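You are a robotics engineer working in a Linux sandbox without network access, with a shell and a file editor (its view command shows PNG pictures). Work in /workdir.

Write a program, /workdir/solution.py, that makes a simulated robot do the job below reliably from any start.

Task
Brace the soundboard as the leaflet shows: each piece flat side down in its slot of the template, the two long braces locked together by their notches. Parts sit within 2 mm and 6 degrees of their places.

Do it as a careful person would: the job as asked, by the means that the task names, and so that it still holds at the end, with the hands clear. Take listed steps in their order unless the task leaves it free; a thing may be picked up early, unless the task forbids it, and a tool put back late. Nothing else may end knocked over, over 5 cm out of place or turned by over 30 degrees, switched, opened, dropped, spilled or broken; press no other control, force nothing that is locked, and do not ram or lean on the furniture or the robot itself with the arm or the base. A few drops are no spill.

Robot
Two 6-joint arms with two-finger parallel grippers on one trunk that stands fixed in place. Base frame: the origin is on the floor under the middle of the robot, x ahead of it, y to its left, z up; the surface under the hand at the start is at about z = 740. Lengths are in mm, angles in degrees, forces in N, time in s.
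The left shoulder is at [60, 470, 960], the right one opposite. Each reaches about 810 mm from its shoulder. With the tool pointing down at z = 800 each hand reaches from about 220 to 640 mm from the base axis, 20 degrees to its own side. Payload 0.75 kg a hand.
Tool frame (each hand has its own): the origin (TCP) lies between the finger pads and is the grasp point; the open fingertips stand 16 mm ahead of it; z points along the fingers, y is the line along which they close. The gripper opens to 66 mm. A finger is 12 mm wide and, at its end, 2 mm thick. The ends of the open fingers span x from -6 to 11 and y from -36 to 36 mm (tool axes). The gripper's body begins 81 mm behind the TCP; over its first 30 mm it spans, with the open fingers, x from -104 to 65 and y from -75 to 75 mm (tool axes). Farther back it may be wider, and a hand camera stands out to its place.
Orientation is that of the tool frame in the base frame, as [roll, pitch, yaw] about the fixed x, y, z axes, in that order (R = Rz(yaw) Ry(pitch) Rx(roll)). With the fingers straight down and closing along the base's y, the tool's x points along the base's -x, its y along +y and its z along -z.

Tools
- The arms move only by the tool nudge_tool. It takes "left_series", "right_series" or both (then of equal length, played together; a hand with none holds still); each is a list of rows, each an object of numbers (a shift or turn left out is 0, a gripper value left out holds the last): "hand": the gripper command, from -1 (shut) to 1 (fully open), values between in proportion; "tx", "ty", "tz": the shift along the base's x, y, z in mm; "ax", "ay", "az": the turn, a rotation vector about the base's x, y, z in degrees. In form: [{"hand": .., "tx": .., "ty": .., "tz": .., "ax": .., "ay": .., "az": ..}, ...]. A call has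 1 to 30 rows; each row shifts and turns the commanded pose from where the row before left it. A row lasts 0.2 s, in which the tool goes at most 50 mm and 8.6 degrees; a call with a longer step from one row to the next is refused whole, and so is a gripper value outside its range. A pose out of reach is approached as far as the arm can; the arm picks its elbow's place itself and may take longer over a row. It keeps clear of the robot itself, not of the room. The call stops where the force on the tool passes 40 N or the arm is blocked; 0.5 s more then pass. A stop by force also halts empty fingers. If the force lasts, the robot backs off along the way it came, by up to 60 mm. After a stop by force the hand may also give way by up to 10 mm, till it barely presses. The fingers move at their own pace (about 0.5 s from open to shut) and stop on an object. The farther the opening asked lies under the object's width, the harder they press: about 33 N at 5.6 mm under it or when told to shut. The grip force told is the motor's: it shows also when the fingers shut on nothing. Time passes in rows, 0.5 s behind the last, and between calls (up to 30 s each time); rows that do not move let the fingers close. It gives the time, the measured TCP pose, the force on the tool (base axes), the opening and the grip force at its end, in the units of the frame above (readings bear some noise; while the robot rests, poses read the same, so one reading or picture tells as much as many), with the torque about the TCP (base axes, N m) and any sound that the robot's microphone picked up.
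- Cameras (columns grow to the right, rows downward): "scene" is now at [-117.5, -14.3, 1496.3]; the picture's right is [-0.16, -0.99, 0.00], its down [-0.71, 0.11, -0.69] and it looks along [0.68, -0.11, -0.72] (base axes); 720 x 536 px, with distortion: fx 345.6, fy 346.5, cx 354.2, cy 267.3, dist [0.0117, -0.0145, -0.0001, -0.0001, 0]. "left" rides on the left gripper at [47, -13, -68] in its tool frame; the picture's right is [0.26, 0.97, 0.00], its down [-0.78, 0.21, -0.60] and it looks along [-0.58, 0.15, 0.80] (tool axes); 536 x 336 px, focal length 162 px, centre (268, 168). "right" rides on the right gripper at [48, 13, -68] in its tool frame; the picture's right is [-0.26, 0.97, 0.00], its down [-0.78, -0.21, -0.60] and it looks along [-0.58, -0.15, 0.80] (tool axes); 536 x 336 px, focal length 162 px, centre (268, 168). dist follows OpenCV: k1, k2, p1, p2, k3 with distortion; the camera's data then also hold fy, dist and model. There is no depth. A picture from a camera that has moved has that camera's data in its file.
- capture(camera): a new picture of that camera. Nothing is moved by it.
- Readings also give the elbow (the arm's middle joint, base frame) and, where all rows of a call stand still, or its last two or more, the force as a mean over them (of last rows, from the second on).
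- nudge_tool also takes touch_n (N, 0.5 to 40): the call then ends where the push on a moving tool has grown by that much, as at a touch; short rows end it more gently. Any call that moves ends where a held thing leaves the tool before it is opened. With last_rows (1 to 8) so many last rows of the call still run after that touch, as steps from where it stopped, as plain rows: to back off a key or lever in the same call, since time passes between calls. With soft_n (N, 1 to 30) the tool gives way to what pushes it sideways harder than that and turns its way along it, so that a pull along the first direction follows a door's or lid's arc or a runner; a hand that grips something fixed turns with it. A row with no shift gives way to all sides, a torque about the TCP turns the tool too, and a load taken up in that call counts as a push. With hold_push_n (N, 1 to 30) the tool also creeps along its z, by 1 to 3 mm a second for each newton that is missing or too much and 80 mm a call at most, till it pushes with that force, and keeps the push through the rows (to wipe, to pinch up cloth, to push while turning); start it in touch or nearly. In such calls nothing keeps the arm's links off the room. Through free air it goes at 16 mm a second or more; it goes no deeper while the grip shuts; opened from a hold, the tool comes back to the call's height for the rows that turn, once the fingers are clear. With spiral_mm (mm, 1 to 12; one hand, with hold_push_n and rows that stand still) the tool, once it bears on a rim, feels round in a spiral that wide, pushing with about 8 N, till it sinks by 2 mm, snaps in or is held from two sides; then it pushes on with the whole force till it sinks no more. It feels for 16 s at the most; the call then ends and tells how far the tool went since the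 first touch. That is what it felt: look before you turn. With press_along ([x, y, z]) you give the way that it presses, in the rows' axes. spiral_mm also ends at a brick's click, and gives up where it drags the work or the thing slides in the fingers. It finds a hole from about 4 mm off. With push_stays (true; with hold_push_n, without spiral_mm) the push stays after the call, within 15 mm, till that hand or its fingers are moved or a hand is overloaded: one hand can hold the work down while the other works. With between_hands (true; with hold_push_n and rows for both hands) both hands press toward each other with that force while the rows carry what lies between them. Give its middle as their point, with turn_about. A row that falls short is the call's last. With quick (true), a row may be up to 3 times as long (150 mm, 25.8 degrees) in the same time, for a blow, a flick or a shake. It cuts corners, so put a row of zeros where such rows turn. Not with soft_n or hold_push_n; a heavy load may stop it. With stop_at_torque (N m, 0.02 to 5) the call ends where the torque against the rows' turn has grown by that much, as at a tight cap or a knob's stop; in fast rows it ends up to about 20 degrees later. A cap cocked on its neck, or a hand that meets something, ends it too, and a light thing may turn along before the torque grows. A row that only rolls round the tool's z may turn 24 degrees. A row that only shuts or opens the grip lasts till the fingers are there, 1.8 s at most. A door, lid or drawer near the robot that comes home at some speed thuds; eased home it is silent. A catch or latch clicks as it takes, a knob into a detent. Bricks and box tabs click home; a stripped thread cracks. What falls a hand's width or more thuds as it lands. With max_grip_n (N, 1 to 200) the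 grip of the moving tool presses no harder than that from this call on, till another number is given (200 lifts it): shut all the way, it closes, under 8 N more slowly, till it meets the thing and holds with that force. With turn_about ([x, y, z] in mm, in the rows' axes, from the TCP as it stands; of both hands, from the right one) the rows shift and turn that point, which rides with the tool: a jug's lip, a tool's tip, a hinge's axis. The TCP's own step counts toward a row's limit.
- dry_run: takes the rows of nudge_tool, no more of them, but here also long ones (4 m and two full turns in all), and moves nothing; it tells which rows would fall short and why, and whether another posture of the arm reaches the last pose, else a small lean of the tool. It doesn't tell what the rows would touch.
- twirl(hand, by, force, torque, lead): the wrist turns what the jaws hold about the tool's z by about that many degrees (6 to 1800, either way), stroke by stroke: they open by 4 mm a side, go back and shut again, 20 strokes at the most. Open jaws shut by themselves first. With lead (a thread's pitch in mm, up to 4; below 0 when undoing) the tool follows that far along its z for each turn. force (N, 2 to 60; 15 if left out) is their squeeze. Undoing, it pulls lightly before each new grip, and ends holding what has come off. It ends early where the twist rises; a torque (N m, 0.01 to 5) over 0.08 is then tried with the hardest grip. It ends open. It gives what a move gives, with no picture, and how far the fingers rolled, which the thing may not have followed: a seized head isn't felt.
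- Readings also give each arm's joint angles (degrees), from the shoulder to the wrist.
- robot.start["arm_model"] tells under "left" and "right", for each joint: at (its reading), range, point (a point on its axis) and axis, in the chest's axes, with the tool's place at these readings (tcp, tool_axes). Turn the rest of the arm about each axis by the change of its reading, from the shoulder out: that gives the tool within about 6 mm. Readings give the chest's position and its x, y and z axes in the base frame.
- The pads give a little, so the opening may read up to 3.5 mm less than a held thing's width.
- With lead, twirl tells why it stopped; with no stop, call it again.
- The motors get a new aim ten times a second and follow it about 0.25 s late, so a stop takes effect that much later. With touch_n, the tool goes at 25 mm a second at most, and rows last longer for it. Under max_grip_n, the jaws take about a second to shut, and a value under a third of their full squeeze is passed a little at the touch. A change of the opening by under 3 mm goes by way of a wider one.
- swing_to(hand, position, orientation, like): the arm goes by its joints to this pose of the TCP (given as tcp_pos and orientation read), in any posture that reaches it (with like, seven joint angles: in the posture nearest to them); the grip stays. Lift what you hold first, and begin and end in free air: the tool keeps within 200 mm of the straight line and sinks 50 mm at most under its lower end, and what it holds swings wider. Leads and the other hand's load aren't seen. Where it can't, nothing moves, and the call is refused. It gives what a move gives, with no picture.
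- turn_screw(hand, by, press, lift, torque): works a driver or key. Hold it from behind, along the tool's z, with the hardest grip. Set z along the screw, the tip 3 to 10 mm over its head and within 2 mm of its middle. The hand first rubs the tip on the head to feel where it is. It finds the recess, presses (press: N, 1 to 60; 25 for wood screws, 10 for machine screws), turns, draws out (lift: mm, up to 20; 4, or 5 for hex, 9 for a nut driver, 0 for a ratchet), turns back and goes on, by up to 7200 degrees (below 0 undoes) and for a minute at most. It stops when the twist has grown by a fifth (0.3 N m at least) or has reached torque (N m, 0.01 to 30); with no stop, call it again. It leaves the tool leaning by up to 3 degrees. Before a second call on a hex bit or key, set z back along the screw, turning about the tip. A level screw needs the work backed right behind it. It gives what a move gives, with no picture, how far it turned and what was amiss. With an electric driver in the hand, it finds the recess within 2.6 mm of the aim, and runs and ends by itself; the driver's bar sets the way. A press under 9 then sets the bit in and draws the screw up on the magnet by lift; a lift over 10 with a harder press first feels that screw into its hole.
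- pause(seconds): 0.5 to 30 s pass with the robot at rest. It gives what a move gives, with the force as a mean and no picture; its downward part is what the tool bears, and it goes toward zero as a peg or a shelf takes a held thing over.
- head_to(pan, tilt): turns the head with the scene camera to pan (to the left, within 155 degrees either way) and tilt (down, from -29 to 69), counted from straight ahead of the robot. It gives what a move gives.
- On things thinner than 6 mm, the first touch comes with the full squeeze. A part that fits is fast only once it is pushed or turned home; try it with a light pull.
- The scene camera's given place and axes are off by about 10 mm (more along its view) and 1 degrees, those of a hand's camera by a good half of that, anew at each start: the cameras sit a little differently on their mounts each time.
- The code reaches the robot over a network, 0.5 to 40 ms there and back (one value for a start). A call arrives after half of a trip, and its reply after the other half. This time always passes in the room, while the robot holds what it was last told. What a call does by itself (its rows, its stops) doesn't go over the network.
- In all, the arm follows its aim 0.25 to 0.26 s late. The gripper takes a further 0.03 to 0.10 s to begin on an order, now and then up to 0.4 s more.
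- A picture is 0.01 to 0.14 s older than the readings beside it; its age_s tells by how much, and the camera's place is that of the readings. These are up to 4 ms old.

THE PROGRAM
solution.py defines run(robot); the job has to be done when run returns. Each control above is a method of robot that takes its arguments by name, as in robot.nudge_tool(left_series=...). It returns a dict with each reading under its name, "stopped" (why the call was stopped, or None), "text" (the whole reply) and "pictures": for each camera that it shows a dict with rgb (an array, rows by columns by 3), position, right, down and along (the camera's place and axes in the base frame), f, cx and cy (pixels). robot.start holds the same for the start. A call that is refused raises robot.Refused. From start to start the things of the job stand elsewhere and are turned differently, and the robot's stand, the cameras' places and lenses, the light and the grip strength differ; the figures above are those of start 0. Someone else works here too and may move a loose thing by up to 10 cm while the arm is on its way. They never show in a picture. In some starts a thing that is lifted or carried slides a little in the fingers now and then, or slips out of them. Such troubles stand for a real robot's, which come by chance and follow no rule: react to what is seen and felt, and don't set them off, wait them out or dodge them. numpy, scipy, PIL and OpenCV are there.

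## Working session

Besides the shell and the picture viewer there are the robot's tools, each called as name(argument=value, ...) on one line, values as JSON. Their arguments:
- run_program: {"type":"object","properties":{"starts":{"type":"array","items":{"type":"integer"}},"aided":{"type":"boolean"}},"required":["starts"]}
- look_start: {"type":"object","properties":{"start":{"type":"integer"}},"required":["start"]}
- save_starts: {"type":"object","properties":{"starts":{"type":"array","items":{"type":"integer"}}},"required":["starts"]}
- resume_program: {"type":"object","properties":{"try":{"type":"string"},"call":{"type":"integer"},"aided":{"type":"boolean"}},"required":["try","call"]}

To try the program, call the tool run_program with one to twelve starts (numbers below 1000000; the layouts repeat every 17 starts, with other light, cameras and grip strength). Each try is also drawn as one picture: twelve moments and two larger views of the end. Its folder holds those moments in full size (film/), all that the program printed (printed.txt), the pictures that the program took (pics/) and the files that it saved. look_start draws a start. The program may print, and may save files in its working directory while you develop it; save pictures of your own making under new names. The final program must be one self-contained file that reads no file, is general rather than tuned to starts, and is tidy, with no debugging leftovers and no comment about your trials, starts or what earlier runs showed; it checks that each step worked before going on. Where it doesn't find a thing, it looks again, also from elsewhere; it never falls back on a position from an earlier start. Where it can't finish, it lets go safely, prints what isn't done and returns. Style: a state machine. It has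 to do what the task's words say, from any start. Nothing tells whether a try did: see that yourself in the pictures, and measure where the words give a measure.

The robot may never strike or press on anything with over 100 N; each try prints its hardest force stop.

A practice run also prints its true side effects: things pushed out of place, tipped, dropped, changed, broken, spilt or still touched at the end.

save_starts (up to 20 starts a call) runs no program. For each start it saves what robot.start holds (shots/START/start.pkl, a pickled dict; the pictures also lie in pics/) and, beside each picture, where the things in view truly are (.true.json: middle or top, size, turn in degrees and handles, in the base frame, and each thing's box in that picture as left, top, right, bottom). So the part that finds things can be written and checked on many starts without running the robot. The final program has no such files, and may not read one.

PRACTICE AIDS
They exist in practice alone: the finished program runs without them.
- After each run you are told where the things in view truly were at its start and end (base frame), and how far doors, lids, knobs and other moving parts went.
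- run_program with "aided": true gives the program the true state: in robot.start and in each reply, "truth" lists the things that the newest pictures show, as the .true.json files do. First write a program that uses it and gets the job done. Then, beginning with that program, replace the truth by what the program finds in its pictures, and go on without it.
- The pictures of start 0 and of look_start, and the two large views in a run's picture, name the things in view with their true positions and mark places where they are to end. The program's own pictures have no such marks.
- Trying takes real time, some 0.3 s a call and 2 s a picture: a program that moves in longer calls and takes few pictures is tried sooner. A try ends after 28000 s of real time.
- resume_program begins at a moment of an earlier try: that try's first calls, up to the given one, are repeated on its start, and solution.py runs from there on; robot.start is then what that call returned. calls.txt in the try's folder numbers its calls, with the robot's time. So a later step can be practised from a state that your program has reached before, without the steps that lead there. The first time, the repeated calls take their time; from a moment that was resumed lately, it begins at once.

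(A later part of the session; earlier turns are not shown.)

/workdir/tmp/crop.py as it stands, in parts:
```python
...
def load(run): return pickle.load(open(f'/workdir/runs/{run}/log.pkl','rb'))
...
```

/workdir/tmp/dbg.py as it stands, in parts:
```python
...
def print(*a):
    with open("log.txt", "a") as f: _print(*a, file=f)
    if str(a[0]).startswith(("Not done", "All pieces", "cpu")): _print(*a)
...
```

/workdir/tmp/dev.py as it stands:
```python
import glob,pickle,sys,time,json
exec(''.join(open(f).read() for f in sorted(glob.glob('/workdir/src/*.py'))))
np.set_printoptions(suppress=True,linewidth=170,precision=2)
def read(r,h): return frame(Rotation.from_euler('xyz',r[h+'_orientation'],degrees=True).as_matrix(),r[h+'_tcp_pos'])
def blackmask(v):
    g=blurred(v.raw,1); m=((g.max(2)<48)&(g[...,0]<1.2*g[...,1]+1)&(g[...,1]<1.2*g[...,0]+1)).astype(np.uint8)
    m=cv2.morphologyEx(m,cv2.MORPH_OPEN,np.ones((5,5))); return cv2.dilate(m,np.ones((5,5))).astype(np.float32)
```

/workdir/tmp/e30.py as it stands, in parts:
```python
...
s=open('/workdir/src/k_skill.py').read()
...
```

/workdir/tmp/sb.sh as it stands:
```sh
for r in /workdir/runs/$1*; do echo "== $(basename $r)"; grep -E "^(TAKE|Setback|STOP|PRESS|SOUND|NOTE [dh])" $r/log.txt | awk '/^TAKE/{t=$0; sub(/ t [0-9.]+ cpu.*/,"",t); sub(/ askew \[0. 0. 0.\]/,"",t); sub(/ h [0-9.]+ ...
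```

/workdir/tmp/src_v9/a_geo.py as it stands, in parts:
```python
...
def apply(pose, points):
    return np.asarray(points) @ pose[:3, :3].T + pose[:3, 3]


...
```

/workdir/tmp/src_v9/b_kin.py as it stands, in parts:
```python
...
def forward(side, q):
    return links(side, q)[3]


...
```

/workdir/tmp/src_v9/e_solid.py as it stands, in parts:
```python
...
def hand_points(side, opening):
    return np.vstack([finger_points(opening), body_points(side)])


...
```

View /workdir/tmp/v.png

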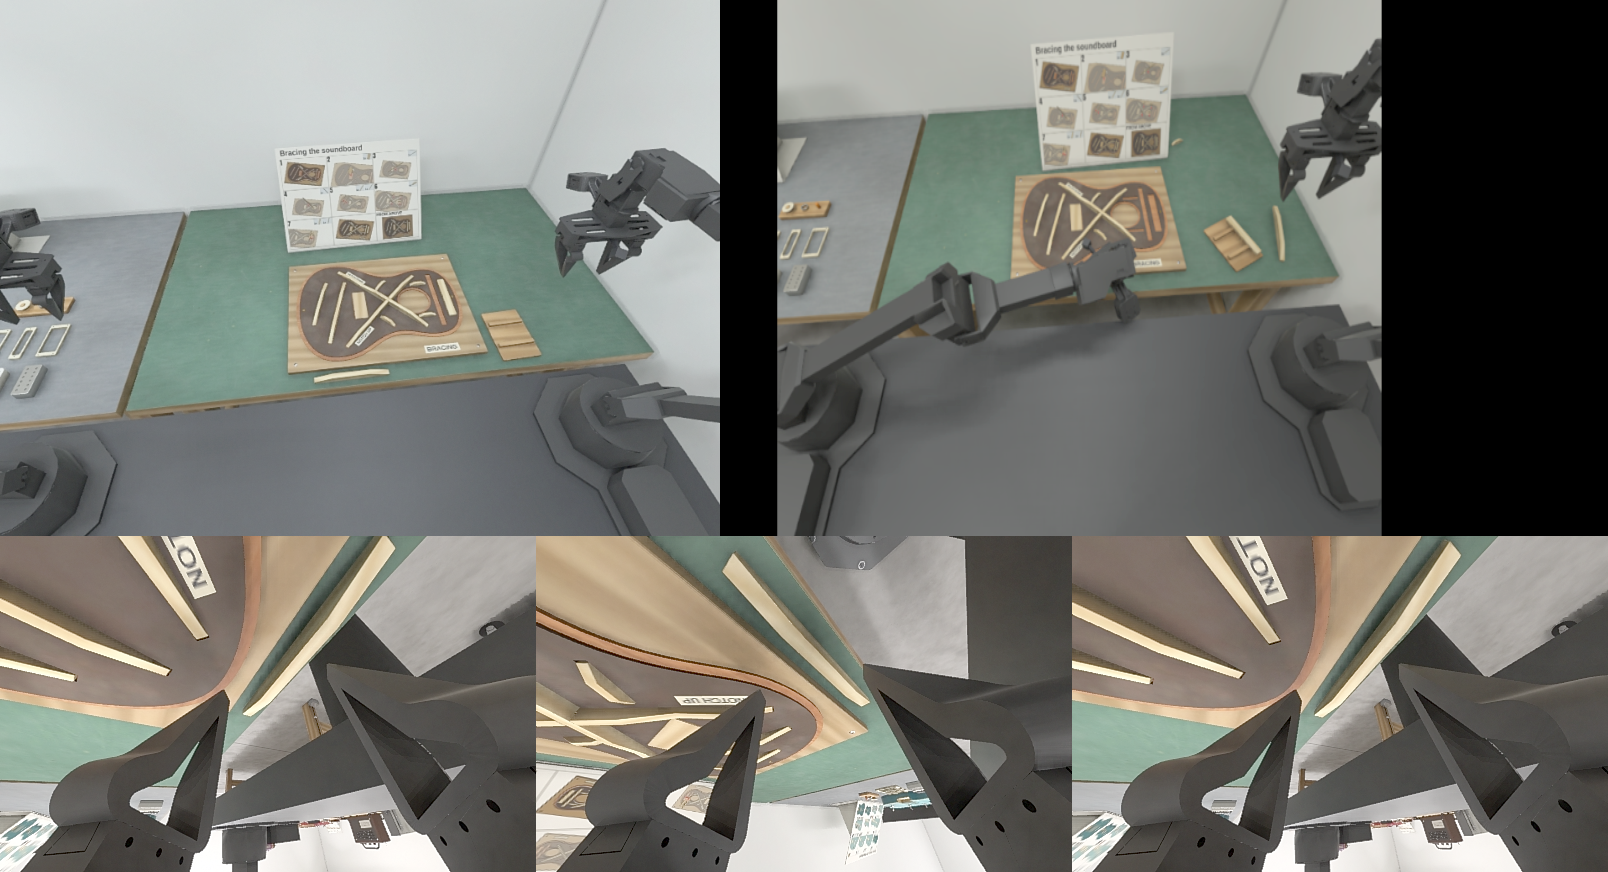

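```bash
cd /workdir; grep -n "def body_parts" -B22 -A40 src/e_solid.py | head -100; cd tmp; cat > t70.py <<'E'
from dev import *
import json
for q in ([73.7, 42.4, 81.7, -42.4, 52.7, -47.5],[73.6, 53.7, 58.8, -33.6, 74.2, -66.8],[73.5, 58.2, 50.0, -31.6, 79.5, -71.2],[73.7, 61.2, 44.2, -31.4, 82.0, -72.4],[73.9, 64.9, 36.7, -31.1, 85.2, -74.5]):
    P=apply(forward('left',np.array(q)),hand_points('left',20)); i=P[:,0].argmin(); print(forward('left',np.array(q))[:3,3].round(), P[i].round(), P[P[:,0]<200][:,2].min().round() if (P[:,0]<200).any() else None)
for n,px in (('907_right',[(536,234),(250,283)]),('907_right',[(536,140),(300,240)]),('917_scene',[(0,433),(354,394),(626,365)])):
    j=json.load(open('../runs/028_start205/pics/%s.json'%n)); e=np.array(j['position'])
    for u,v in px:
        d=np.array(j['along'])+(u-j['cx'])/j['f']*np.array(j['right'])+(v-j['cy'])/j['f']*np.array(j['down'])
        print(n,e,'z at x=160,180', [(e+d*(x-e[0])/d[0]).round() for x in (160,180)])
j=json.load(open('../runs/028_start205/pics/589_right.json')); print(j['position'],j['along'])
j=json.load(open('../runs/028_start205/pics/592_right.json')); print(j['position'],j['along'])
E
python t70.py
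```

```text
5-MOUNT = {"left": twist([47.7, -12.6, -68, -31.13, -23.97, 72.44]),
6-         "right": twist([47.5, 12.6, -67, -25.67, -33.37, 100.8])}
7-FINGERTIP = np.array([3.0, 0.0, 17.1])
8-PAD_GAP, TIP_HALF_WIDTH = 0.33, 4.9
9-# Cuts through a finger: z, least x, greatest x, thickness
10-FINGER_END = ((17.1, -1.95, 7.9, 1.9), (2.1, -4.4, 11.2, 7.6))
11-FINGER = (FINGER_END[0], (-34, -12, 17.5, 27), (-45, -18, 27, 29), (-81, -22, 24, 24))
12-
13-
14-def box(low, high):
15-    return np.array([[x, y, z] for x in (low[0], high[0]) for y in (low[1], high[1]) for z in (low[2], high[2])], float)
16-
17-
18-def finger_part(cuts, opening, sign):
19-    return np.array([[x, sign * (opening / 2 + PAD_GAP + y), z]
20-                     for z, x0, x1, thickness in cuts for x in (x0, x1) for y in (0, thickness)])
21-
22-
23-def finger_parts(opening):
24-    return [finger_part(cuts, opening, sign) for cuts in zip(FINGER, FINGER[1:]) for sign in (1, -1)]
25-
26-
27:def body_parts(side):
28-    """The fingers' rail, the bracket across it, the wrist and the camera."""
29-    return [box((-34, -77, -115), (34, 77, -81)), box((-106, -27, -150), (34, 27, -81)),
30-            box((-45, -45, -230), (45, 45, -135)), apply(MOUNT[side], box((-21, -21, -25), (21, 21, 0)))]
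31-
32-
33-def arm_parts(side, q):
34-    _, elbow, wrist, _ = links(side, q)
35-    return [apply(elbow, box((-45, -40, -45), (FOREARM + 20, 40, 45))),
36-            apply(elbow @ turn("y", 90 - q[2]), box((-ELBOW_OFFSET - 40, -55, -UPPER_ARM), (0, 55, 20)))]
37-
38-
39-def filled(corners, counts):
40-    """A lattice of points through a part with eight corners."""
41-    points = corners.reshape(2, 2, 2, 3)
42-    for axis, count in enumerate(counts):
43-        points = np.linspace(points.take(0, axis), points.take(1, axis), count, axis=axis)
44-    return points.reshape(-1, 3)
45-
46-
47-@lru_cache(maxsize=200)
48-def finger_points(opening):
49-    return np.vstack([filled(finger_part(FINGER_END, opening, sign), (6, 5, 2)) for sign in (1, -1)]
50-                     + [filled(part, (6, 4, 3)) for part in finger_parts(opening)[:4]])
51-
52-
53-@lru_cache(maxsize=2)
54-def body_points(side):
55-    return np.vstack([filled(*part) for part in zip(body_parts(side), ((6, 13, 2), (12, 5, 2), (4, 4, 3), (3, 7, 2)))])
56-
57-
58-def hand_points(side, opening):
59-    return np.vstack([finger_points(opening), body_points(side)])
60-
61-
62-def shadow(view, parts):
63-    """The pixels that these parts, given in the base frame, may cover."""
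64-    mask = np.zeros(view.hidden.shape, np.uint8)
65-    for corners in parts:
66-        local = apply(inverse(view.pose), filled(corners, (6, 6, 6)))
67-        local = local[local[:, 2] > 3]
[312.  -8. 808.] [131.   8. 962.] 817.0
[316. -21. 806.] [148. -47. 973.] 816.0
[316. -32. 803.] [153. -84. 875.] 816.0
[317. -41. 802.] [154. -94. 874.] 815.0
[318. -52. 802.] [ 155. -104.  874.] 816.0
907_right [313.4 -99.2 852. ] z at x=160,180 [array([160., -96., 832.]), array([180., -96., 834.])]
907_right [313.4 -99.2 852. ] z at x=160,180 [array([160., 225., 822.]), array([180., 182., 826.])]
907_right [313.4 -99.2 852. ] z at x=160,180 [array([ 160., -124.,  792.]), array([ 180., -121.,  800.])]
907_right [313.4 -99.2 852. ] z at x=160,180 [array([160.,  73., 789.]), array([180.,  51., 797.])]
917_scene [-117.1   -9.4 1495.8] z at x=160,180 [array([160., 568., 858.]), array([180., 610., 812.])]
917_scene [-117.1   -9.4 1495.8] z at x=160,180 [array([160., -38., 870.]), array([180., -40., 824.])]
917_scene [-117.1   -9.4 1495.8] z at x=160,180 [array([ 160., -556.,  875.]), array([ 180., -595.,  831.])]
[384.9, -597.2, 818.9] [0.7937, 0.4594, -0.3987]
[444.3, -503.4, 858.4] [0.5153, -0.2853, -0.8081]
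```

```bash
cd /workdir; for r in 218 216 204 207 208 210 212 213 220; do bash tmp/sb.sh 028_start$r | cut -c1-150; done
```

```text
== 028_start218
bridge plate [ 537 -375 751. ] yaw 92 tilt 17 right a10 h180 p20 -> bridge plate lean 0 call 47
 the bridge plate isn't seated
bridge plate [569 9 757] yaw 179 tilt 0 left a30 h180 p35 -> bridge plate lean 0 call 79
 the bridge plate isn't where it should be
bridge plate [591 22 757] yaw -0 tilt 0 left a-30 h0 p35 -> bridge plate lean 0 call 134
 the fingers don't get to their place on the bridge plate
lapped long brace [384 12 739] yaw -91 tilt 1 right a0 h180 p28 -> lapped long brace lean 0 call 279
 the long tone bar isn't where it should be
finger brace [ 638 -348. 739] yaw 172 tilt 0 right a0 h180 p10 -> far lower lean -29 call 422
 the isn't seated
finger brace [635 -60 756] yaw 135 tilt 41 right a0 h180 p10 askew [10. -0. -2.] -> far lower lean -29 call 461
 the isn't seated
finger brace [635 -60 756] yaw 134 tilt 36 right a0 h180 p10 -> far lower lean -29 call 512
 the isn't seated
finger brace [635 -60 756] yaw 134 tilt 42 right a0 h180 p10 askew [10. -0. -2.] -> far lower lean -29 call 555
 the isn't seated
finger brace [635 -60 756] yaw 134 tilt 41 right a0 h180 p10 askew [10. -0. -2.] -> far lower lean -29 call 598
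 the isn't seated
finger brace [635 -60 756] yaw 134 tilt 39 right a0 h180 p10 askew [10. -0. -2.] -> far lower lean -29 call 643
 the isn't seated
finger brace [635 -61 756] yaw 134 tilt 37 right a0 h180 p10 askew [10. -0. -2.] -> far lower lean -29 call 688
 the isn't seated
finger brace [635 -60 756] yaw 134 tilt 41 right a0 h180 p10 askew [10. -0. -2.] -> far lower lean -29 call 730
 the isn't seated
finger brace [635 -60 756] yaw 134 tilt 42 right a0 h180 p10 askew [10. -0. -2.] -> far lower lean -29 call 776
 the isn't seated
finger brace [635 -60 756] yaw 135 tilt 37 right a0 h180 p10 -> far lower lean -29 call 823
 the isn't seated
finger brace [635 -60 756] yaw 134 tilt 41 right a0 h180 p10 askew [10. -0. -2.] -> far lower lean -29 call 866
 the isn't seated
finger brace [635 -60 756] yaw 134 tilt 44 right a0 h180 p10 askew [10. -0. -2.] -> far lower lean -29 call 909
 the isn't seated
finger brace [635 -61 756] yaw 134 tilt 37 right a8 h180 p10 askew [10. -0. -2.] -> far lower lean -29 call 957
 4 the didn't go in
finger brace [ 385 -187 739] yaw -92 tilt 0 right a0 h180 p0 -> far lower lean 29 call 1085
 the isn't seated
 PRESS right [ 1.02 0. 11. ] [-0.64 1.55 1.24 28.7 -0.35 -0.13] call 11
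finger brace [ 721 -321. 740] yaw 44 tilt 1 right a0 h0 p28 askew [ 7. 0. 13.] -> near upper lean 0 call 1256
 the fingers don't get to their place on the
thick cross bar [ 490 -327 740] yaw 0 tilt 0 right a0 h0 p10 -> thick cross bar lean 0 call 1363
 NOTE drop thick cross bar roll 45 [ 569. -206. 787.] call 1376
== 028_start216
short tone bar [527 459 740] yaw 53 tilt 0 left a0 h0 p10 -> short tone bar lean 0 call 280
 NOTE drop short tone bar roll -45 [572. 274. 779.] call 294
short tone bar FALLEN [574. 280 740] yaw 1 tilt 1 left a-24 h180 p-12 askew [ 1. -0. 0.] -> OTHER_HAND [400. 0. 860.] lean 0 call 307
 the fingers don't get to their place on the short tone bar
short tone bar FALLEN [573 280 740] yaw 1 tilt 2 left a24 h180 p-12 askew [ 2. -0. 0.] -> OTHER_HAND [450. 0. 860.] lean 0 call 330
 NOTE handed over right -24 180 -12 STOP call 356
finger brace [ 540 -444 739] yaw 31 tilt 0 right a0 h0 p10 -> STOP [358. -81. 740.] lean 0 call 434
finger brace [ 662 -310 739] yaw 78 tilt 1 right a0 h0 p20 askew [ 5. 0. 14.] -> near lower lean 0 call 507
 NOTE drop near lower roll 35 [488. 12. 790.] call 516
finger brace FALLEN [478. 20 758] yaw -103 tilt 0 left a-4 h0 p20 askew [-0. 0. 0.] -> STOP [487. 120. 758.] lean 0 call 529
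 the fingers don't get to their place on the
finger brace FALLEN [478 20 758] yaw -103 tilt 0 right a4 h180 p20 askew [ 0. 0. -0.] -> STOP [358. -41. 740.] lean 0 call 545
finger brace FALLEN [357 -40 740] yaw 90 tilt 0 right a0 h90 p-36 -> STOP [367. 39. 740.] lean 76 call 573
finger brace [ 720 -269 739] yaw 122 tilt 0 right a0 h180 p28 askew [-23. 2. -5.] -> near upper lean 0 call 706
 the fingers missed the
finger brace FALLEN [ 727 -264 739] yaw -57 tilt 1 right a-4 h0 p35 askew [-26. 0. -37.] -> STOP [358. -1. 740.] lean 0 call 730
finger brace FALLEN [359 7 740] yaw 88 tilt 0 left a0 h270 p41 -> STOP [487. 111. 758.] lean 76 call 757
finger brace [485 116 758] yaw 179 tilt 0 left a0 h180 p10 -> STOP [358. 39. 740.] lean 0 call 794
== 028_start204
lapped long brace [567 244 740] yaw 177 tilt 0 left a0 h180 p10 -> STOP [302. -1. 740.] lean 0 call 130
 the left arm can't reach there
thick cross bar [ 435. -368 740] yaw 176 tilt 0 right a0 h180 p0 -> thick cross bar lean 0 call 512
 NOTE drop thick cross bar roll 0 [ 448. -347. 781.] call 522
thick cross bar [ 447 -345 740. ] yaw 179 tilt 0 right a-24 h180 p0 -> thick cross bar lean 0 call 536
 the fingers don't get to their place on the thick cross bar
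thick cross bar [ 447 -346 739] yaw 179 tilt 0 right a0 h180 p0 askew [-10. 0. 0.] -> thick cross bar lean 0 call 560
 the fingers don't get to their place on the thick cross bar
thick cross bar [ 447 -346 740] yaw 179 tilt 0 right a-12 h180 p0 -> thick cross bar lean 0 call 578
 the fingers don't get to their place on the thick cross bar
thick cross bar [ 447 -346 740] yaw 178 tilt 0 right a12 h180 p0 askew [-10. 0. 0.] -> thick cross bar lean 0 call 597
 the fingers don't get to their place on the thick cross bar
== 028_start207
finger brace [ 594 -567 739] yaw 165 tilt 0 right a0 h180 p10 -> near lower lean 0 call 346
 NOTE drop near lower roll 0 [ 437. -113. 798.] call 357
finger brace FALLEN [ 433. -104 757] yaw 18 tilt 0 right a-4 h0 p10 askew [-0. -0. 0.] -> STOP [308. -42. 740.] lean 0 call 370
finger brace FALLEN [307 -42 740] yaw 89 tilt 0 right a0 h270 p36 -> STOP [388. 37. 758.] lean 76 call 399
finger brace [ 644 -492 739] yaw 44 tilt 0 right a0 h0 p10 -> far upper lean 0 call 489
 the fingers don't get to their place on the
finger brace [ 645 -492 738] yaw 45 tilt 1 right a0 h0 p20 -> far upper lean 0 call 505
 NOTE drop far upper roll 0 [ 576. -263. 786.] call 515
== 028_start208

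 the bridge plate isn't where it should be
lapped long brace [489 233. 740] yaw 1 tilt 0 left a0 h0 p10 -> STOP [289. 42. 740.] lean 0 call 147
 NOTE drop lapped long brace roll -45 [476. 214. 779.] call 157
thick cross bar [ 430 -374 740. ] yaw 6 tilt 0 right a0 h0 p0 -> thick cross bar lean 0 call 564
 NOTE drop thick cross bar roll 35 [ 478. -260. 791.] call 574
thick cross bar FALLEN [ 475 -262 760. ] yaw -175 tilt 12 right a36 h0 p-12 askew [6. 0. 1.] -> OTHER_HAND [350. 0. 860.] lean 0 call 588
 NOTE handed over left -12 0 0 STOP call 611
== 028_start210
bridge plate [ 549 -351 749] yaw 36 tilt 12 right a-30 h0 p20 -> STOP [472. 69. 758.] lean 0 call 48
 NOTE drop bridge plate roll 0 [ 558. -331. 790.] call 63
bridge plate [503 -9. 757] yaw 91 tilt 0 left a20 h180 p28 -> bridge plate lean 0 call 106
 STOP 117 nudge_tool stopped in row 8 (left hand): the held thing left the tool; the comman
 the left arm stopped in row 8 (left hand): the held thing left the tool; the comm
bridge plate [501 -5 757] yaw 89 tilt 0 left a20 h180 p28 -> bridge plate lean 0 call 130
 the bridge plate isn't seated
bridge plate [569 68 757] yaw -180 tilt 0 left a-10 h180 p28 -> bridge plate lean 0 call 167
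 the fingers don't get to their place on the bridge plate
finger brace [ 582. -273 740] yaw 166 tilt 0 right a0 h180 p10 -> STOP [372. -91. 740.] lean 0 call 449
flat neck brace [ 505 -430 754. ] yaw 9 tilt 0 right a10 h0 p10 -> flat neck brace lean 0 call 643
 NOTE drop flat neck brace roll 0 [ 523. -406. 783.] call 654
== 028_start212
notched long brace [632 245 740] yaw 173 tilt 0 left a0 h180 p10 -> STOP [374. 166. 740.] lean 0 call 124
short tone bar [685 400. 739] yaw 38 tilt 0 left a0 h0 p20 -> short tone bar lean 0 call 309
 NOTE drop short tone bar roll 0 [619. 201. 786.] call 319
finger brace [ 579 -500 740] yaw 136 tilt 0 right a0 h180 p10 -> STOP [ 374. -114. 740.] lean 0 call 380
thick cross bar [ 575 -284 739] yaw -179 tilt 1 right a0 h180 p10 -> thick cross bar lean 0 call 617
 NOTE drop thick cross bar roll -35 [ 579. -244. 785.] call 628
thick cross bar FALLEN [ 578 -267 739] yaw -178 tilt 0 right a36 h0 p-12 -> OTHER_HAND [400. 0. 860.] lean 0 call 640
 NOTE handed over left -12 0 0 STOP call 661
== 028_start213
short tone bar [618 374 740] yaw 38 tilt 0 left a0 h0 p10 -> short tone bar lean 0 call 244
 NOTE drop short tone bar roll 0 [619. 344. 791.] call 256
flat neck brace [ 365. -456 753] yaw 170 tilt 0 right a-10 h180 p0 -> flat neck brace lean 0 call 468
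 the flat neck brace isn't seated
 PRESS flat neck brace right [24. 0. 6.] [ 5.82 -0.16 1.11 -0.21 -1.43 -0.5 ] call 503
 the flat neck brace isn't seated
 PRESS flat neck brace right [24. 0. 6.] [ 4.62 0.12 1.08 -0.17 -1.44 -0.28] call 524
 the flat neck brace isn't seated
thick cross bar [ 383 -340 740. ] yaw 171 tilt 1 right a0 h180 p0 -> thick cross bar lean 0 call 585
 NOTE drop thick cross bar roll -45 [ 486. -216. 788.] call 596
thick cross bar FALLEN [ 487 -216. 758] yaw 4 tilt 1 right a36 h0 p10 askew [-1. 0. 0.] -> OTHER_HAND [450. 0. 860.] lean 0 call 610
 NOTE handed over left -24 0 10 STOP call 632
== 028_start220
finger brace [ 622. -423 740] yaw 15 tilt 0 right a0 h0 p10 -> far upper lean 0 call 373
 NOTE drop far upper roll -35 [ 557. -226. 792.] call 386
finger brace FALLEN [ 561 -217 759] yaw -116 tilt 12 right a4 h0 p0 askew [-5. 0. 0.] -> STOP [307. -41. 740.] lean 0 call 411
finger brace FALLEN [307 -39 740] yaw 90 tilt 0 left a0 h270 p41 -> STOP [437. -10. 758.] lean 76 call 441
thick cross bar [ 404. -373 739] yaw 0 tilt 0 right a0 h0 p0 -> thick cross bar lean 0 call 614
 NOTE drop thick cross bar roll -35 [ 491. -257. 789.] call 623
thick cross bar FALLEN [ 492 -244 757] yaw -0 tilt 0 right a36 h0 p10 askew [-0. 0. 0.] -> OTHER_HAND [450. 0. 860.] lean 0 call 636
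 NOTE handed over left -24 0 10 STOP call 657
```

```bash
cd /workdir; awk '/call 422 t/{p=1} /call 598 t/{p=0} /call 1085 t/{p=1} /call 1256 t/{p=0} p' runs/028_start218/log.txt | grep -vE "^  fit" | sed -E 's/ +/ /g; s/ t [0-9.]+ cpu.*//' | cut -c1-135 | head -75
```

```text
TAKE finger brace [ 638.3 -348. 739.9] yaw 172 tilt 0 right along 0 heading 180 pitch 10 h 6.4 open 20 askew [0. 0. 0.] -> far lower fi
 grasp [ 0.44 -0.06 1.2 0.07 0.05 0.2 ] F [-7.8 -2. 1. ] open 19.9 call 428
 shut [0.24 0.06 1.13 0.06 0.04 0.1 ] F [-4.3 -1.5 0.9] open 5.8 call 429
 hover [ 2.88 -1.22 8.34 -28.97 -3.87 1.16] F [10.6 8.2 -3.7] open 5.8 call 436
 landed [ 2.43 -1.29 1.15 -28.77 -3.84 0.94] F [-8.4 -5.9 3.9] open 5.8 call 437
 slid 6.0 [ 2.75 -0.52 0.89 -28.56 -3.82 1.34] F [5.4 4.9 5.6] open 5.8 call 442
 slid 3.5 [ -2.09 -1.04 1.14 -28.68 -3.76 1.16] F [-9.1 -0.9 3.2] open 5.8 call 445
 flat [ -2.75 -1.14 -0.48 -29.08 0.08 -0.03] F [10.9 8. 6.7] open 5.8 call 446
 seen [ -2.46 -1.33 -0.46 -28.88 -0.17 0.01] F [10.9 8. 6.7] open 5.8 call 448
 opened [ -2.31 -5.48 3.67 -29.78 -0.13 0.13] F [5.2 4.9 1. ] open 22.5 call 450
 CHECK finger brace side 0.9 [0.48 1.09 2.13 2.74] blur 0.85 share 0.57 2 [ -0.55 -0.58 1.61 -13.68 -0.84 0.36]
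 CHECK finger brace side 2.9 [-1. -0.66 3.5 3.83] blur 0.47 share 0.77 3 [ -0.88 -1.98 1.42 -39.95 -0.53 0.16]
 CHECK finger brace side 3.1 [-0.82 -0.6 3.79 4.01] blur 0.40 share 0.84 4 [ -0.89 -2.09 1.59 -41.2 -0.4 0.24]
Setback: the finger brace isn't seated
TAKE finger brace [635.6 -60.7 756.6] yaw 135 tilt 41 right along 0 heading 180 pitch 10 h 6.4 open 20 askew [10. -0. -2.] -> far lower
 grasp [-0.52 3.18 -1.68 -0.27 0.04 0.29] F [-9.9 -7. 5.9] open 20.7 call 469
 shut [-1.09 0.23 1.04 0.07 -0.14 0.41] F [-6.9 -4.9 3.4] open 6.1 call 470
 hover [ 3. -0.34 7.32 -28.74 -3.78 1.12] F [11.5 10.2 -3.2] open 6.0 call 482
 landed [ 2.51 -2.4 4.02 -29.05 -3.79 0.74] F [-9.5 -6.4 5.2] open 6.0 call 483
 slid 7.5 [ 2.59 -0.41 4.22 -28.24 -3.73 1.2 ] F [-2.4 -0.2 6.2] open 6.5 call 489
 slid 9.0 [ -0.02 -2.35 2.72 -28.9 -3.28 1.77] F [-5.2 10.1 7. ] open 6.0 call 496
 flat [ -1.61 -1.45 2.16 -29.14 0.31 -0.16] F [11. 8.5 9.2] open 6.0 call 497
 seen [ -1.44 -1.2 3.02 -29.34 0.46 -0.35] F [11. 8.5 9.2] open 6.0 call 499
 opened [ -1.28 -4.68 7.26 -30.11 0.67 -0.07] F [3.5 2. 1.2] open 22.8 call 501
 CHECK finger brace side 0.4 [1.31 1.61 2.96 3.26] blur 0.81 share 0.59 2 [ -0.23 0.1 2.28 -13.63 -0.46 0.5 ]
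 CHECK finger brace side 1.1 [-2.39 -1.68 -0.79 -0.09] blur 0.64 share 0.50 3 [ -1.04 -0.35 -1.24 -13.14 0.89 0.31]
 CHECK finger brace side 2.4 [-0.84 -0.63 3.32 3.53] blur 0.38 share 0.86 4 [ -0.7 -1.69 1.35 -36.44 -0.29 0.01]
Setback: the finger brace isn't seated
TAKE finger brace [635.2 -60.9 756.3] yaw 134 tilt 36 right along 0 heading 180 pitch 10 h 6.4 open 15 askew [0. 0. 0.] -> far lower fi
 grasp [-0.42 1.66 -1.37 -0.25 -0.27 -0.17] F [-4.4 -2.2 4.8] open 15.1 call 519
 shut [-0.48 1.33 -1.22 0.06 -0.18 0.03] F [-5.1 -2.3 6.1] open 5.6 call 520
 hover [ 2.52 -1.98 9.22 -28.9 -3.84 0.91] F [-11.1 -7.1 2.1] open 5.7 call 531
 landed [ 2.47 -1.25 2.43 -28.91 -3.92 0.85] F [-3.6 -1.8 7.3] open 5.7 call 532
 slid 2.5 [ 2.72 0.23 2.26 -28.5 -3.79 1.04] F [3.3 2. 5.4] open 5.7 call 534
 slid 6.0 [ 0.24 -0.52 1.77 -28.69 -3.74 1.48] F [-2.4 5.7 5.5] open 5.7 call 539
 flat [ -0.82 -0.62 0.25 -29.16 -0.01 -0.06] F [3.1 2. 8.1] open 5.7 call 540
 seen [ -2.65 -1.36 -0.15 -29.29 0.77 -0.37] F [3.1 2. 8.1] open 5.7 call 542
 opened [ -2.27 -4.13 1.72 -29.98 0.81 -0.25] F [ 4.6 4.4 -0.1] open 22.9 call 544
 CHECK finger brace side 1.4 [0.67 0.8 2.26 2.39] blur 0.91 share 0.48 2 [-0.67 0.92 1.53 1.04 2.09 1.29]
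 CHECK finger brace side 2.7 [-1.65 -1.6 2.61 2.65] blur 0.71 share 0.64 3 [ -1.26 -1.94 0.5 -37.39 0.12 -0.16]
 CHECK finger brace side 3.0 [-0.74 -0.58 3.97 4.13] blur 0.44 share 0.83 4 [ -0.75 -1.98 1.69 -42.33 0.29 -0.17]
Setback: the finger brace isn't seated
TAKE finger brace [635.4 -60.7 756.7] yaw 134 tilt 42 right along 0 heading 180 pitch 10 h 6.4 open 20 askew [10. -0. -2.] -> far lower
 grasp [-0.83 2. -1.6 0.01 -0.07 0.4 ] F [-10.2 -7.7 8.2] open 19.6 call 563
 shut [-0.24 -0.09 0.98 -0.08 0.09 -0.05] F [1.8 0.6 7.4] open 6.3 call 564
 hover [ 2.31 -1.58 8.86 -29.09 -3.77 0.8 ] F [ 6.6 6.2 -1.1] open 5.6 call 572
 landed [ 3.13 -2.6 3.68 -29.09 -3.86 1.28] F [-6.1 -5.4 6.1] open 5.6 call 573
 slid 4.5 [ 3.2 -0.2 2.33 -28.31 -4.08 1.05] F [-1.1 -0.4 7.3] open 5.6 call 577
 slid 6.0 [ -0.03 -1.07 1.99 -28.49 -3.82 1.44] F [-12.4 -1.1 5.2] open 5.6 call 582
 flat [ -0.9 -0.65 0.56 -29.29 0.22 -0.04] F [9.2 5.9 8.3] open 5.6 call 583
 seen [ -1.78 -1.12 0.53 -29.35 -0.14 0.1 ] F [9.2 5.9 8.3] open 5.6 call 585
 opened [ -1.48 -4.07 4.17 -29.74 -0.19 -0.03] F [-2.7 -1.9 1.4] open 22.2 call 587
 CHECK finger brace side 1.5 [1.42 1.63 1.68 1.88] blur 0.91 share 0.44 2 [-0.46 0.88 1.65 2.07 -0.24 1.56]
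 CHECK finger brace side 2.9 [-1.53 -1.32 2.8 3.02] blur 0.64 share 0.75 3 [ -1.27 -2.11 0.74 -38.25 -0.28 -0.08]
 CHECK finger brace side 3.1 [-1.01 -0.8 3.61 3.83] blur 0.49 share 0.84 4 [ -1.12 -2.23 1.41 -41.35 -0.29 -0.04]
Setback: the finger brace isn't seated
TAKE finger brace [ 385.4 -187.7 739.8] yaw -92 tilt 0 right along 0 heading 180 pitch 0 h 5.5 open 20 askew [0. 0. 0.] -> far lower fi
 grasp [ 0.35 0.04 -0.38 0.1 0.02 -0.16] F [ 0.8 -0.1 2.2] open 20.6 call 1091
 shut [ 0.35 -0.06 -0.08 0.09 0.02 0.04] F [ 1.1 -0.2 4.5] open 5.9 call 1092
 hover [ 2.33 1.51 8.1 29.04 -3.68 -0.94] F [11.6 9.7 -2.7] open 5.9 call 1100
 landed [ 3.31 2.23 3.14 28.93 -3.97 -0.86] F [-9.9 -8. 5.3] open 5.9 call 1101
 slid 4.5 [ 3.16 -0.13 2.53 28.33 -3.95 -0.87] F [5.5 4.6 7.3] open 5.9 call 1105
 slid 7.5 [-0.8 0.04 1.56 28.13 -3.4 -1.3 ] F [ -4.1 -13.3 6.8] open 5.9 call 1111
 flat [-1.99 1.33 0.98 29. 0.22 0.07] F [-6.6 -3.7 7.7] open 5.9 call 1112
 seen [-0.49 1.39 1.44 28.61 -0.58 0.08] F [-6.6 -3.7 7.7] open 5.9 call 1114
 opened [-0.18 3.77 3.99 29.31 -0.59 0.06] F [7.6 5.7 1.1] open 22.5 call 1116
 CHECK finger brace side 1.8 [-0.29 0.02 2.87 3.18] blur 0.66 share 0.97 2 [-0.73 1.32 1.45 26.84 -0.44 -0.1 ]
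 CHECK finger brace side 2.0 [-0.31 -0.11 2.99 3.2 ] blur 0.43 share 0.97 3 [-0.71 1.48 1.44 28.19 -0.32 -0.15]
 CHECK finger brace side 2.1 [-0.56 -0.32 2.81 3.04] blur 0.37 share 0.98 4 [-0.64 1.55 1.24 28.7 -0.35 -0.13]
Setback: the finger brace isn't seated
PRESS finger brace right [ 1.02 0. 11. ] [-0.64 1.55 1.24 28.7 -0.35 -0.13] call 1127
 touch [-0.74 0.2 -0.02 0.07 -0.33 0.33] F [-8.6 -7.3 5. ] open 0.0 call 1135
 slid 1.5 [-4.2 1.01 2.31 0.04 -1.53 0.28] F [-5.5 -6.6 4.4] open 0.0 call 1136
 drawn [-4.49 1.01 2.75 0.04 -1.63 0.28] F [-6.3 -4.7 10.6] open 0.0 call 1137
 CHECK finger brace side 0.4 [-0.55 -0.49 -0.47 -0.41] blur 1.73 share 1.00 2 [-0.36 0.39 -0.48 -0.64 -0.08 -0.14]
```

```bash
cd /workdir; for r in runs/028_start*; do grep -B1 "don't get to their" $r/log.txt | grep grasp | sed -E "s/ +/ /g; s/^/${r: -3}/"; done; for r in runs/027_start*; do grep -B1 "don't get to their" $r/log.txt | grep grasp | sed -E "s/ +/ /g; s/^/${r: -3}/"; done; grep -B6 -A4 "can't reach there" runs/028_start204/log.txt | sed -E 's/ +/ /g' | cut -c1-160
```

```text
204 grasp [-1.48 0.15 -5.7 -0.14 -0.43 -0.02] F [-2.9 -2.6 19. ] open 23.2 call 546
204 grasp [ 0.18 -0.46 -3.56 0.12 0.11 0.07] F [-7.5 -4.8 17.9] open 24.0 call 570
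204 grasp [ 1.45 -0.8 -5.93 0.14 0.4 0.05] F [-10.8 -4.7 22.9] open 23.4 call 589
204 grasp [ 0.34 -0.17 -3.79 0.06 0.06 -0.26] F [-12.3 -7.1 18.9] open 23.1 call 607
207 grasp [ 1.35 0.76 2.41 -0.18 0.22 0.17] F [-7.6 1.2 1.4] open 19.4 call 498
210 grasp [-0.99 -0.74 -1.36 0.22 -0.21 -0.05] F [-5.4 6.5 2. ] open 44.4 call 177
216 grasp [ 2.32 -1.89 -1.51 0.1 0.28 -0.23] F [-6.3 5. 5.5] open 25.8 call 317
216 grasp [-0.52 1.48 -1.71 -0.3 -0.05 0.07] F [11.2 -9.8 -3.3] open 24.0 call 538
218 grasp [-1.39 -0.77 -1.05 0.03 0.02 -0.4 ] F [ 4.1 -3.4 -0.7] open 44.7 call 143
218 grasp [-3.02 -1.56 -2.16 0.17 -0.35 -0.27] F [-4.8 0. 0.1] open 25.5 call 1265
188 grasp [ 3.36 0.07 4.39 -0.35 -0.06 0.13] F [8.1 0.7 1.8] open 30.8 call 418
188 grasp [ 2.85 -0.6 4.25 0.21 -0.12 0.05] F [10.9 1.8 3.4] open 30.9 call 432
197 grasp [ 1.55 1.46 2.32 -0.28 0.35 -0.04] F [-7.8 1.1 2.5] open 19.7 call 439
198 grasp [ 2.66 0.31 2.34 -0.08 0.54 0. ] F [-4.7 0.2 0.6] open 19.6 call 293
200 grasp [ 1.36 0.77 2.41 -0.2 0.27 0.1 ] F [-2.8 0.3 2.6] open 20.0 call 355
200 grasp [ 1.02 1.85 2.36 -0.44 0.13 -0. ] F [-10.1 0.1 0.6] open 19.8 call 435
201 grasp [ 2.17 -0.26 1.79 0.02 0.34 -0.16] F [-9.5 -2.5 2.1] open 25.2 call 875
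201 grasp [ 2.18 0.88 3.5 -0.37 0.7 -0.22] F [-10.9 -1.7 3. ] open 19.6 call 889
201 grasp [ 3.45 -0.21 1.58 -0.02 0.32 -0.15] F [-6.5 -0.8 2.6] open 19.7 call 905
 fit020 lapped long brace [-0.16 0.45 0.15 -0.04 -0.03 -0.02] sd [1.39 1.13 0.57 0.53 0.22 0.29] hits [180] [180] share 1.00 strain 0 [0]
 fit021 lapped long brace [-0.94 -0.33 0.19 0.11 -0.13 0.63] sd [1.7 1.14 0.57 0.67 0.26 0.36] hits [66] [180] share 0.37 strain 1 [0]
TAKE lapped long brace [567.3 244.6 740.5] yaw 177 tilt 0 left along 0 heading 180 pitch 10 h 6.4 open 21 askew [0. 0. 0.] -> STOP [302. -1. 740.] lean 0 call 1
 fit022 lapped long brace [-0.12 0.07 -0.11 0.18 0.07 0.01] sd [1.24 0.82 0.53 0.49 0.2 0.19] hits [180, 160] [180, 160] share 1.00 strain 1 [0, 0]
 grasp [ 0.08 -0.13 0.41 0.1 0.06 -0.07] F [-7.6 3.3 1.9] open 20.7 call 137
 shut [-0.47 1. 0.51 0.06 0.06 -0.27] F [-7.8 3.6 2. ] open 6.5 call 138
Setback: the left arm can't reach there
 down [-0.05 0.7 -2.01 0.2 -0.08 -0.08] F [ 1.6 -1.1 3.9] open 6.5 call 146
 opened [-1.29 -0.03 -1.84 0.02 0.33 -0.14] F [-2.1 3.7 -0.7] open 12.5 call 148
 fit023 lapped long brace [ 1.81 -0.92 -0.07 0.2 0.05 0.52] sd [1.34 0.76 0.67 0.91 0.28 0.38] hits [27] [183] share 0.15 strain 1 [1]
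 fit024 lapped long brace [ 3.75 2.41 -0.38 0.42 -0.09 -2.52] sd [1.41 0.72 0.59 0.92 0.29 0.33] hits [46] [199] share 0.23 strain 4 [1]
```

```bash
cd /workdir; cat tmp/exp9.py | cut -c1-170; echo ------; cat tmp/exp10.py | cut -c1-170; ls -d runs/025* runs/026*; grep -h "^NOTE\|^RESULT" runs/025*/log.txt | head -5
```

```text
TRIAL = [0]; WAY = [0]
def release(self):
    arm = self.arm; way = "ABCD"[WAY[0] % 4]; WAY[0] += 1
    print("NOTE push", way, "lean", self.lean)
    arm.ease({"A": DOWN + 3 * self.across, "B": DOWN, "C": NO_FORCE - 1.5 * self.across, "D": DOWN}[way])
    debug("eased", self.rig, arm, self.goal)
    let_go(arm, self.goal, 5 if way == "D" else 16)
    if way == "D": arm.set_fingers(arm.span + 16)
Insertion.release = release
_check = Job.check
def check(self):
    nxt = _check(self)
    if self.piece and self.piece.slot:
        TRIAL[0] += 1
        print("NOTE trial done", TRIAL[0])
        self.piece.slot = None; self.presses = 9; self.piece.views = [self.rig.look(self.move.grip.arm)]
        nxt = self.plan
    return self.finish if NCALL[0] > 430 else nxt
Job.check = check
_run = run
def run(robot):
    WAY[0] = int(robot.start["pictures"]["scene"]["rgb"].sum()) % 4
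    _run(robot)
_prep = Job.prepare
def prepare(self):
    nxt = _prep(self)
    x, y = self.rig.template.pose[:2, 3]
    ONLY[:] = ["far upper finger brace" if x > 525 else "far lower finger brace"]
    return nxt
Job.prepare = prepare
Job.choose = _choose
Job.review = Job.survey
------

TRIAL = [0]; WAY = [0]
_check = Job.check
def check(self):
    nxt = _check(self)
    if self.piece and self.piece.slot:
        TRIAL[0] += 1
        print("NOTE trial done", TRIAL[0])
        self.piece.slot = None; self.presses = 9; self.piece.views = [self.rig.look(self.move.grip.arm)]
        nxt = self.plan
    return self.finish if NCALL[0] > 430 else nxt
Job.check = check
_run = run
def run(robot):
    WAY[0] = int(robot.start["pictures"]["scene"]["rgb"].sum()) % 4
    _run(robot)
_prep = Job.prepare
def prepare(self):
    nxt = _prep(self)
    x, y = self.rig.template.pose[:2, 3]
    ONLY[:] = ["far upper finger brace" if x > 525 else "far lower finger brace"]
    return nxt
Job.prepare = prepare
Job.choose = _choose
Job.review = Job.survey
runs/025_start119
runs/025_start140
runs/025_start145
runs/025_start150
runs/025_start151
runs/025_start173
runs/025_start176
runs/025_start182
runs/025_start184
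runs/025_start185
runs/026_start119
runs/026_start140
runs/026_start145
runs/026_start150
runs/026_start151
runs/026_start173
runs/026_start176
runs/026_start182
runs/026_start184
runs/026_start185
NOTE push C lean -13.535856369134246
NOTE trial done 1
NOTE push D lean -13.535856369134246
NOTE push A lean -13.535856369134246
NOTE trial done 2
```

```bash
cd /workdir/tmp; cat > t71.py <<'E'
import glob,re,numpy as np
def nums(s): return [float(x) for x in re.findall(r'-?\d+\.?\d*(?:e-?\d+)?',s)]
for f in sorted(glob.glob('../runs/0[12]*/log.txt')):
    r=f.split('/')[2]
    if r<'021': continue
    out=[];cur=None;way=''
    for l in open(f):
        l=l.strip()
        if l.startswith('NOTE push'): way=l.split()[2]
        if l.startswith('seen'):
            seen=nums(l.split('[')[1].split(']')[0])
        elif l.startswith(('TAKE','PRESS')): 
            if cur: out.append(cur)
            cur=None; seen=None
        elif l.startswith('opened') and seen and abs(seen[3])>18: cur=[way,seen,None]; 
        elif l.startswith('CHECK finger') and cur and len(cur)==3: cur[2]=nums(l.split('[')[-1])
        elif l.startswith(('Setback','NOTE trial')) and cur and len(cur)==3: cur.append(1)
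    if cur: out.append(cur)
    if out: print(r[:3],r[9:],int(r[9:])%17,' '.join('%s%.0f(%.1f)>%s'%(w[0],abs(w[1][3]),w[1][1]*np.sign(w[1][3]),'%.0f'%(w[2][3]*np.sign(w[1][3])) if w[2] else '?') for w in out))
E
python t71.py; grep -n "finger brace" ../src/f_piece.py | head -3
```

```text
021 14 14 0.030(0.8)>24
021 15 15 0.030(1.2)>31 3.029(1.2)>21
021 31 14 1.529(1.0)>-0
021 32 15 0.030(1.1)>23 0.029(1.4)>20 1.529(1.2)>30 1.529(1.2)>30 3.029(1.2)>22 3.029(-0.5)>? 3.029(-0.4)>?
021 48 14 3.029(1.2)>21
021 49 15 3.027(1.1)>-0
021 65 14 1.529(1.7)>-1
021 66 15 1.526(1.0)>-1 3.029(1.2)>23
022 150 14 29(0.8)>21
022 151 15 29(2.0)>22
024 184 14 29(1.0)>24
024 185 15 29(0.8)>21 29(1.1)>31 29(1.0)>22
027 201 14 30(3.1)>? 29(1.7)>27
027 202 15 29(1.8)>? 30(0.8)>-1
028 218 14 29(1.3)>41 29(1.2)>36 29(1.4)>42 29(1.1)>41 29(1.2)>39 29(0.8)>37 29(0.7)>41 29(0.7)>42 29(0.6)>37 29(0.7)>41 29(1.2)>44 29(1.3)>37 29(0.0)>? 29(1.4)>29
162:    "finger brace": Shape(7, tapered(44, 11, 12.4, 4)),
```

```bash
cd /workdir; diff tmp/src_v8/k_skill.py src/k_skill.py | cut -c1-170; echo ======; grep -n "def release" -A14 tmp/src_v7/k_skill.py | cut -c1-170;  grep -n "def release" -A14 tmp/src_v6/k_skill.py | cut -c1-170; grep -n "    def run" -A18 tmp/src_v6/k_skill.py | cut -c1-170; grep -c "" runs/026_start1{50,51,84,85}/log.txt; grep -h "^TAKE" runs/026_start1{50,51,84,85}/log.txt | sed -E 's/.*-> //; s/ call.*//' | sort | uniq -c
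```

```text
168,171c168,170
< def close_on(rig, piece, grip, approach):
<     """Lower the fingers from over a piece, and shut them on it."""
<     arm, tool, relief = grip.arm, piece.pose @ approach.tool, rig.relief(piece)
<     arm.set_fingers(approach.opening)
---
> def close_on(rig, piece, grip, approach, higher=0.0):
>     """Lower the fingers from over a piece, and shut them on it; again, where the hand sinks while they shut."""
>     arm, tool, relief = grip.arm, raised(piece.pose @ approach.tool, higher), rig.relief(piece)
173,182d171
<     arm.glide(backed(tool, 16), within=1.5)
<     arm.glide(raised(tool, sunk), pace=4, within=0.9 if grip.low else 1.3, tries=3)
<     if sunk:
<         arm.press([(tool, NO_FORCE, 3), (tool, 1.5 * DOWN, 2)])
<     elif piece.shape.small:
<         arm.ease(NO_FORCE)
<     debug("grasp", rig, arm, tool)
<     if not -2.3 < arm.astray(tool)[2] - sunk < (1.6 if grip.low else 3):
<         raise Trouble(f"the fingers don't get to their place on the {piece.kind}")
<     arm.set_fingers(0, GENTLY if piece.shape.small else FIRMLY)
184,188c173,187
<     debug("shut", rig, arm, tool)
<     if not arm.grips():
<         raise Trouble(f"the fingers missed the {piece.kind}")
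<     if not grip.low and arm.astray(tool)[2] < -2.3:
<         raise Trouble(f"the fingers have sunk too low on the {piece.kind}")
---
>     for _ in range(3):
>         arm.set_fingers(approach.opening)
>         arm.glide(backed(tool, 16), within=1.5)
>         arm.glide(raised(tool, sunk), pace=4, within=0.9 if grip.low else 1.3, tries=3)
>         if sunk:
>             arm.press([(tool, NO_FORCE, 3), (tool, 1.5 * DOWN, 2)])
>         debug("grasp", rig, arm, tool)
>         if not -2.3 < arm.astray(tool)[2] - sunk < (1.6 if grip.low else 3):
>             raise Trouble(f"the fingers don't get to their place on the {piece.kind}")
>         arm.set_fingers(0, approach.force)
>         debug("shut", rig, arm, tool)
>         if not arm.grips():
>             raise Trouble(f"the fingers missed the {piece.kind}")
>         if grip.low or arm.astray(tool)[2] > -1.9:
>             break
193a193
>     """Pick a piece up; the more it is to lean in its slot, the higher the fingers hold it, to stay off the template."""
196c196
<     close_on(rig, piece, grip, move.approach)
---
>     close_on(rig, piece, grip, move.approach, 0 if grip.low else abs(move.lean) / 27)
199c199
<     if piece.shape.small:
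---
>     if move.approach.force < FIRMLY:
201d200
<         debug("firm", rig, arm, piece.pose)
405c404
<             return heights[0] < 0.7 and heights[1] < 2 and along < 2.6 and across < 1.2 + abs(self.last_lean) / 25
---
>             return heights[0] < 1.6 and heights[1] < 2.3 and along < 3 and across < 1.2 + abs(self.last_lean) / 25
======
367:    def run(self):
368-        arm = self.arm
369-        if self.shape.thin:
370-            self.lay_thin()
371-        elif self.shape.notch == "down":
372-            self.over_notch()
373-        else:
374-            self.into_corner()
375-        arm.ease(DOWN + 3 * bool(self.last_lean) * self.across)
376-        let_go(arm, self.goal)
377-        withdraw(arm, self.last_lean)
378-        if self.steadied:
379-            let_go(self.rig.other(arm))
380-            withdraw(self.rig.other(arm))
381-
382-
runs/026_start150/log.txt:202
runs/026_start151/log.txt:203
runs/026_start184/log.txt:203
runs/026_start185/log.txt:213
      1 STOP [ 370. -109.  740.] lean 0
      1 STOP [370. -69. 740.] lean 0
     10 far upper finger brace lean -13.5
     26 far upper finger brace lean 13.5
```

```bash
cd /workdir; for r in 027_start201 027_start202 024_start184 024_start185 022_start150 022_start151; do echo $r; grep -E "^  (flat|seen|opened) " runs/$r/log.txt | awk '{s=$0; gsub(/[\[\]]/," ",s); split(s,a," +"); if (a[6]>20 || a[6]<-20) print}' | sed -E 's/ +/ /g' | tail -6; done
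```

```text
027_start201
 flat [ 1.22 -2.97 3.66 -29.64 -0.09 0.41] F [8.8 9. 8. ] open 6.2 call 390
 seen [ 0.63 -3.08 3.98 -29.7 1.16 -0.06] F [8.8 9. 8. ] open 6.2 call 392
 flat [-2. 0.99 3.01 28.93 0.16 0.15] F [3.5 3.2 8.5] open 6.0 call 439
 seen [-1.65 1.68 1.77 29.1 -0.73 -0.38] F [3.5 3.2 8.5] open 6.0 call 441
 opened [-1.73 5.36 5.38 29.99 -0.93 -0.35] F [-1.7 -1.6 1.7] open 22.8 call 443
 opened [ 1.93 -4.3 5.75 76.07 -0.34 -0.19] F [-1.5 0.8 5.8] open 49.2 call 615
027_start202
 seen [ 2.92 -0.03 0.56 28.96 0.92 -0.14] F [-1.7 -2.1 11.1] open 6.0 call 395
 flat [ 1.11 1.66 0.74 29.4 0.09 0.04] F [12.6 11.5 6.5] open 5.9 call 422
 seen [ 1.45 1.82 0.82 29.47 -0.63 -0.3 ] F [12.6 11.5 6.5] open 5.9 call 424
 flat [ -0.64 -1.01 2.06 -29.13 0.52 0.08] F [-2.2 -1.3 9.8] open 5.9 call 510
 seen [ -0.47 -0.8 1.98 -29.73 -2.19 0.82] F [-2.2 -1.3 9.8] open 5.9 call 512
 opened [ -0.06 -4.8 6.34 -30.7 -2.15 1.2 ] F [-0.4 0.1 4.3] open 22.6 call 514
024_start184
 flat [ -2.27 -0.18 0.39 -28.99 0.15 -0.2 ] F [7. 4.9 8.5] open 5.8 call 304
 seen [ -2.16 -1.02 0.3 -28.87 0.71 -0.46] F [7. 4.9 8.5] open 5.8 call 306
 opened [ -1.79 -1.69 1.74 -28.98 0.63 -0.56] F [0.2 1.1 6.4] open 11.2 call 308
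024_start185
 opened [ 1.56 0.16 0.71 29.45 0.41 0.13] F [1.3 1.3 4.6] open 11.4 call 446
 flat [ 1.18 1.02 0.33 29.27 -0.18 0.02] F [-2.7 -3. 6.4] open 6.2 call 487
 seen [ 1.58 0.96 0.63 29.37 0.05 -0.01] F [-2.7 -3. 6.4] open 6.2 call 489
 opened [ 1.45 0.37 0.49 29.27 0.04 -0.12] F [0.8 1.5 5.1] open 11.3 call 491
 opened [ 0.85 -5.39 5.3 75.67 0.02 -0.11] F [-1.3 2.5 5.2] open 49.4 call 992
 opened [ 2.15 -4.33 4.94 75.95 -0.22 0.51] F [-2.5 4.2 4.4] open 49.4 call 1174
022_start150
 flat [ 0.13 -1.13 1.01 -29.27 0.23 -0.04] F [12.6 9.5 8.6] open 6.0 call 357
 seen [ -1.61 -0.85 2.5 -29.18 -0.05 0.02] F [12.6 9.5 8.6] open 6.0 call 359
 opened [ -1.65 -1.47 3.76 -29.07 -0.05 -0.08] F [-0.4 -0.2 5.9] open 11.3 call 361
022_start151
 flat [ -0.81 -0.67 1.74 -29.04 0.26 -0.08] F [7.4 4.9 7.1] open 6.0 call 354
 seen [ -2.2 -0.89 2.1 -29.18 1.29 -0.56] F [7.4 4.9 7.1] open 6.0 call 356
 flat [ 0.6 -1.51 2.54 -29.33 -0.21 0.12] F [ 3.3 3.9 10.2] open 6.0 call 378
 seen [ 0.29 -2.05 2.36 -29.46 0.03 -0.14] F [ 3.3 3.9 10.2] open 6.0 call 380
 opened [ 0.36 -2.31 2.16 -29.17 -0.06 -0.29] F [-7.7 -5. 5.9] open 11.5 call 382
```

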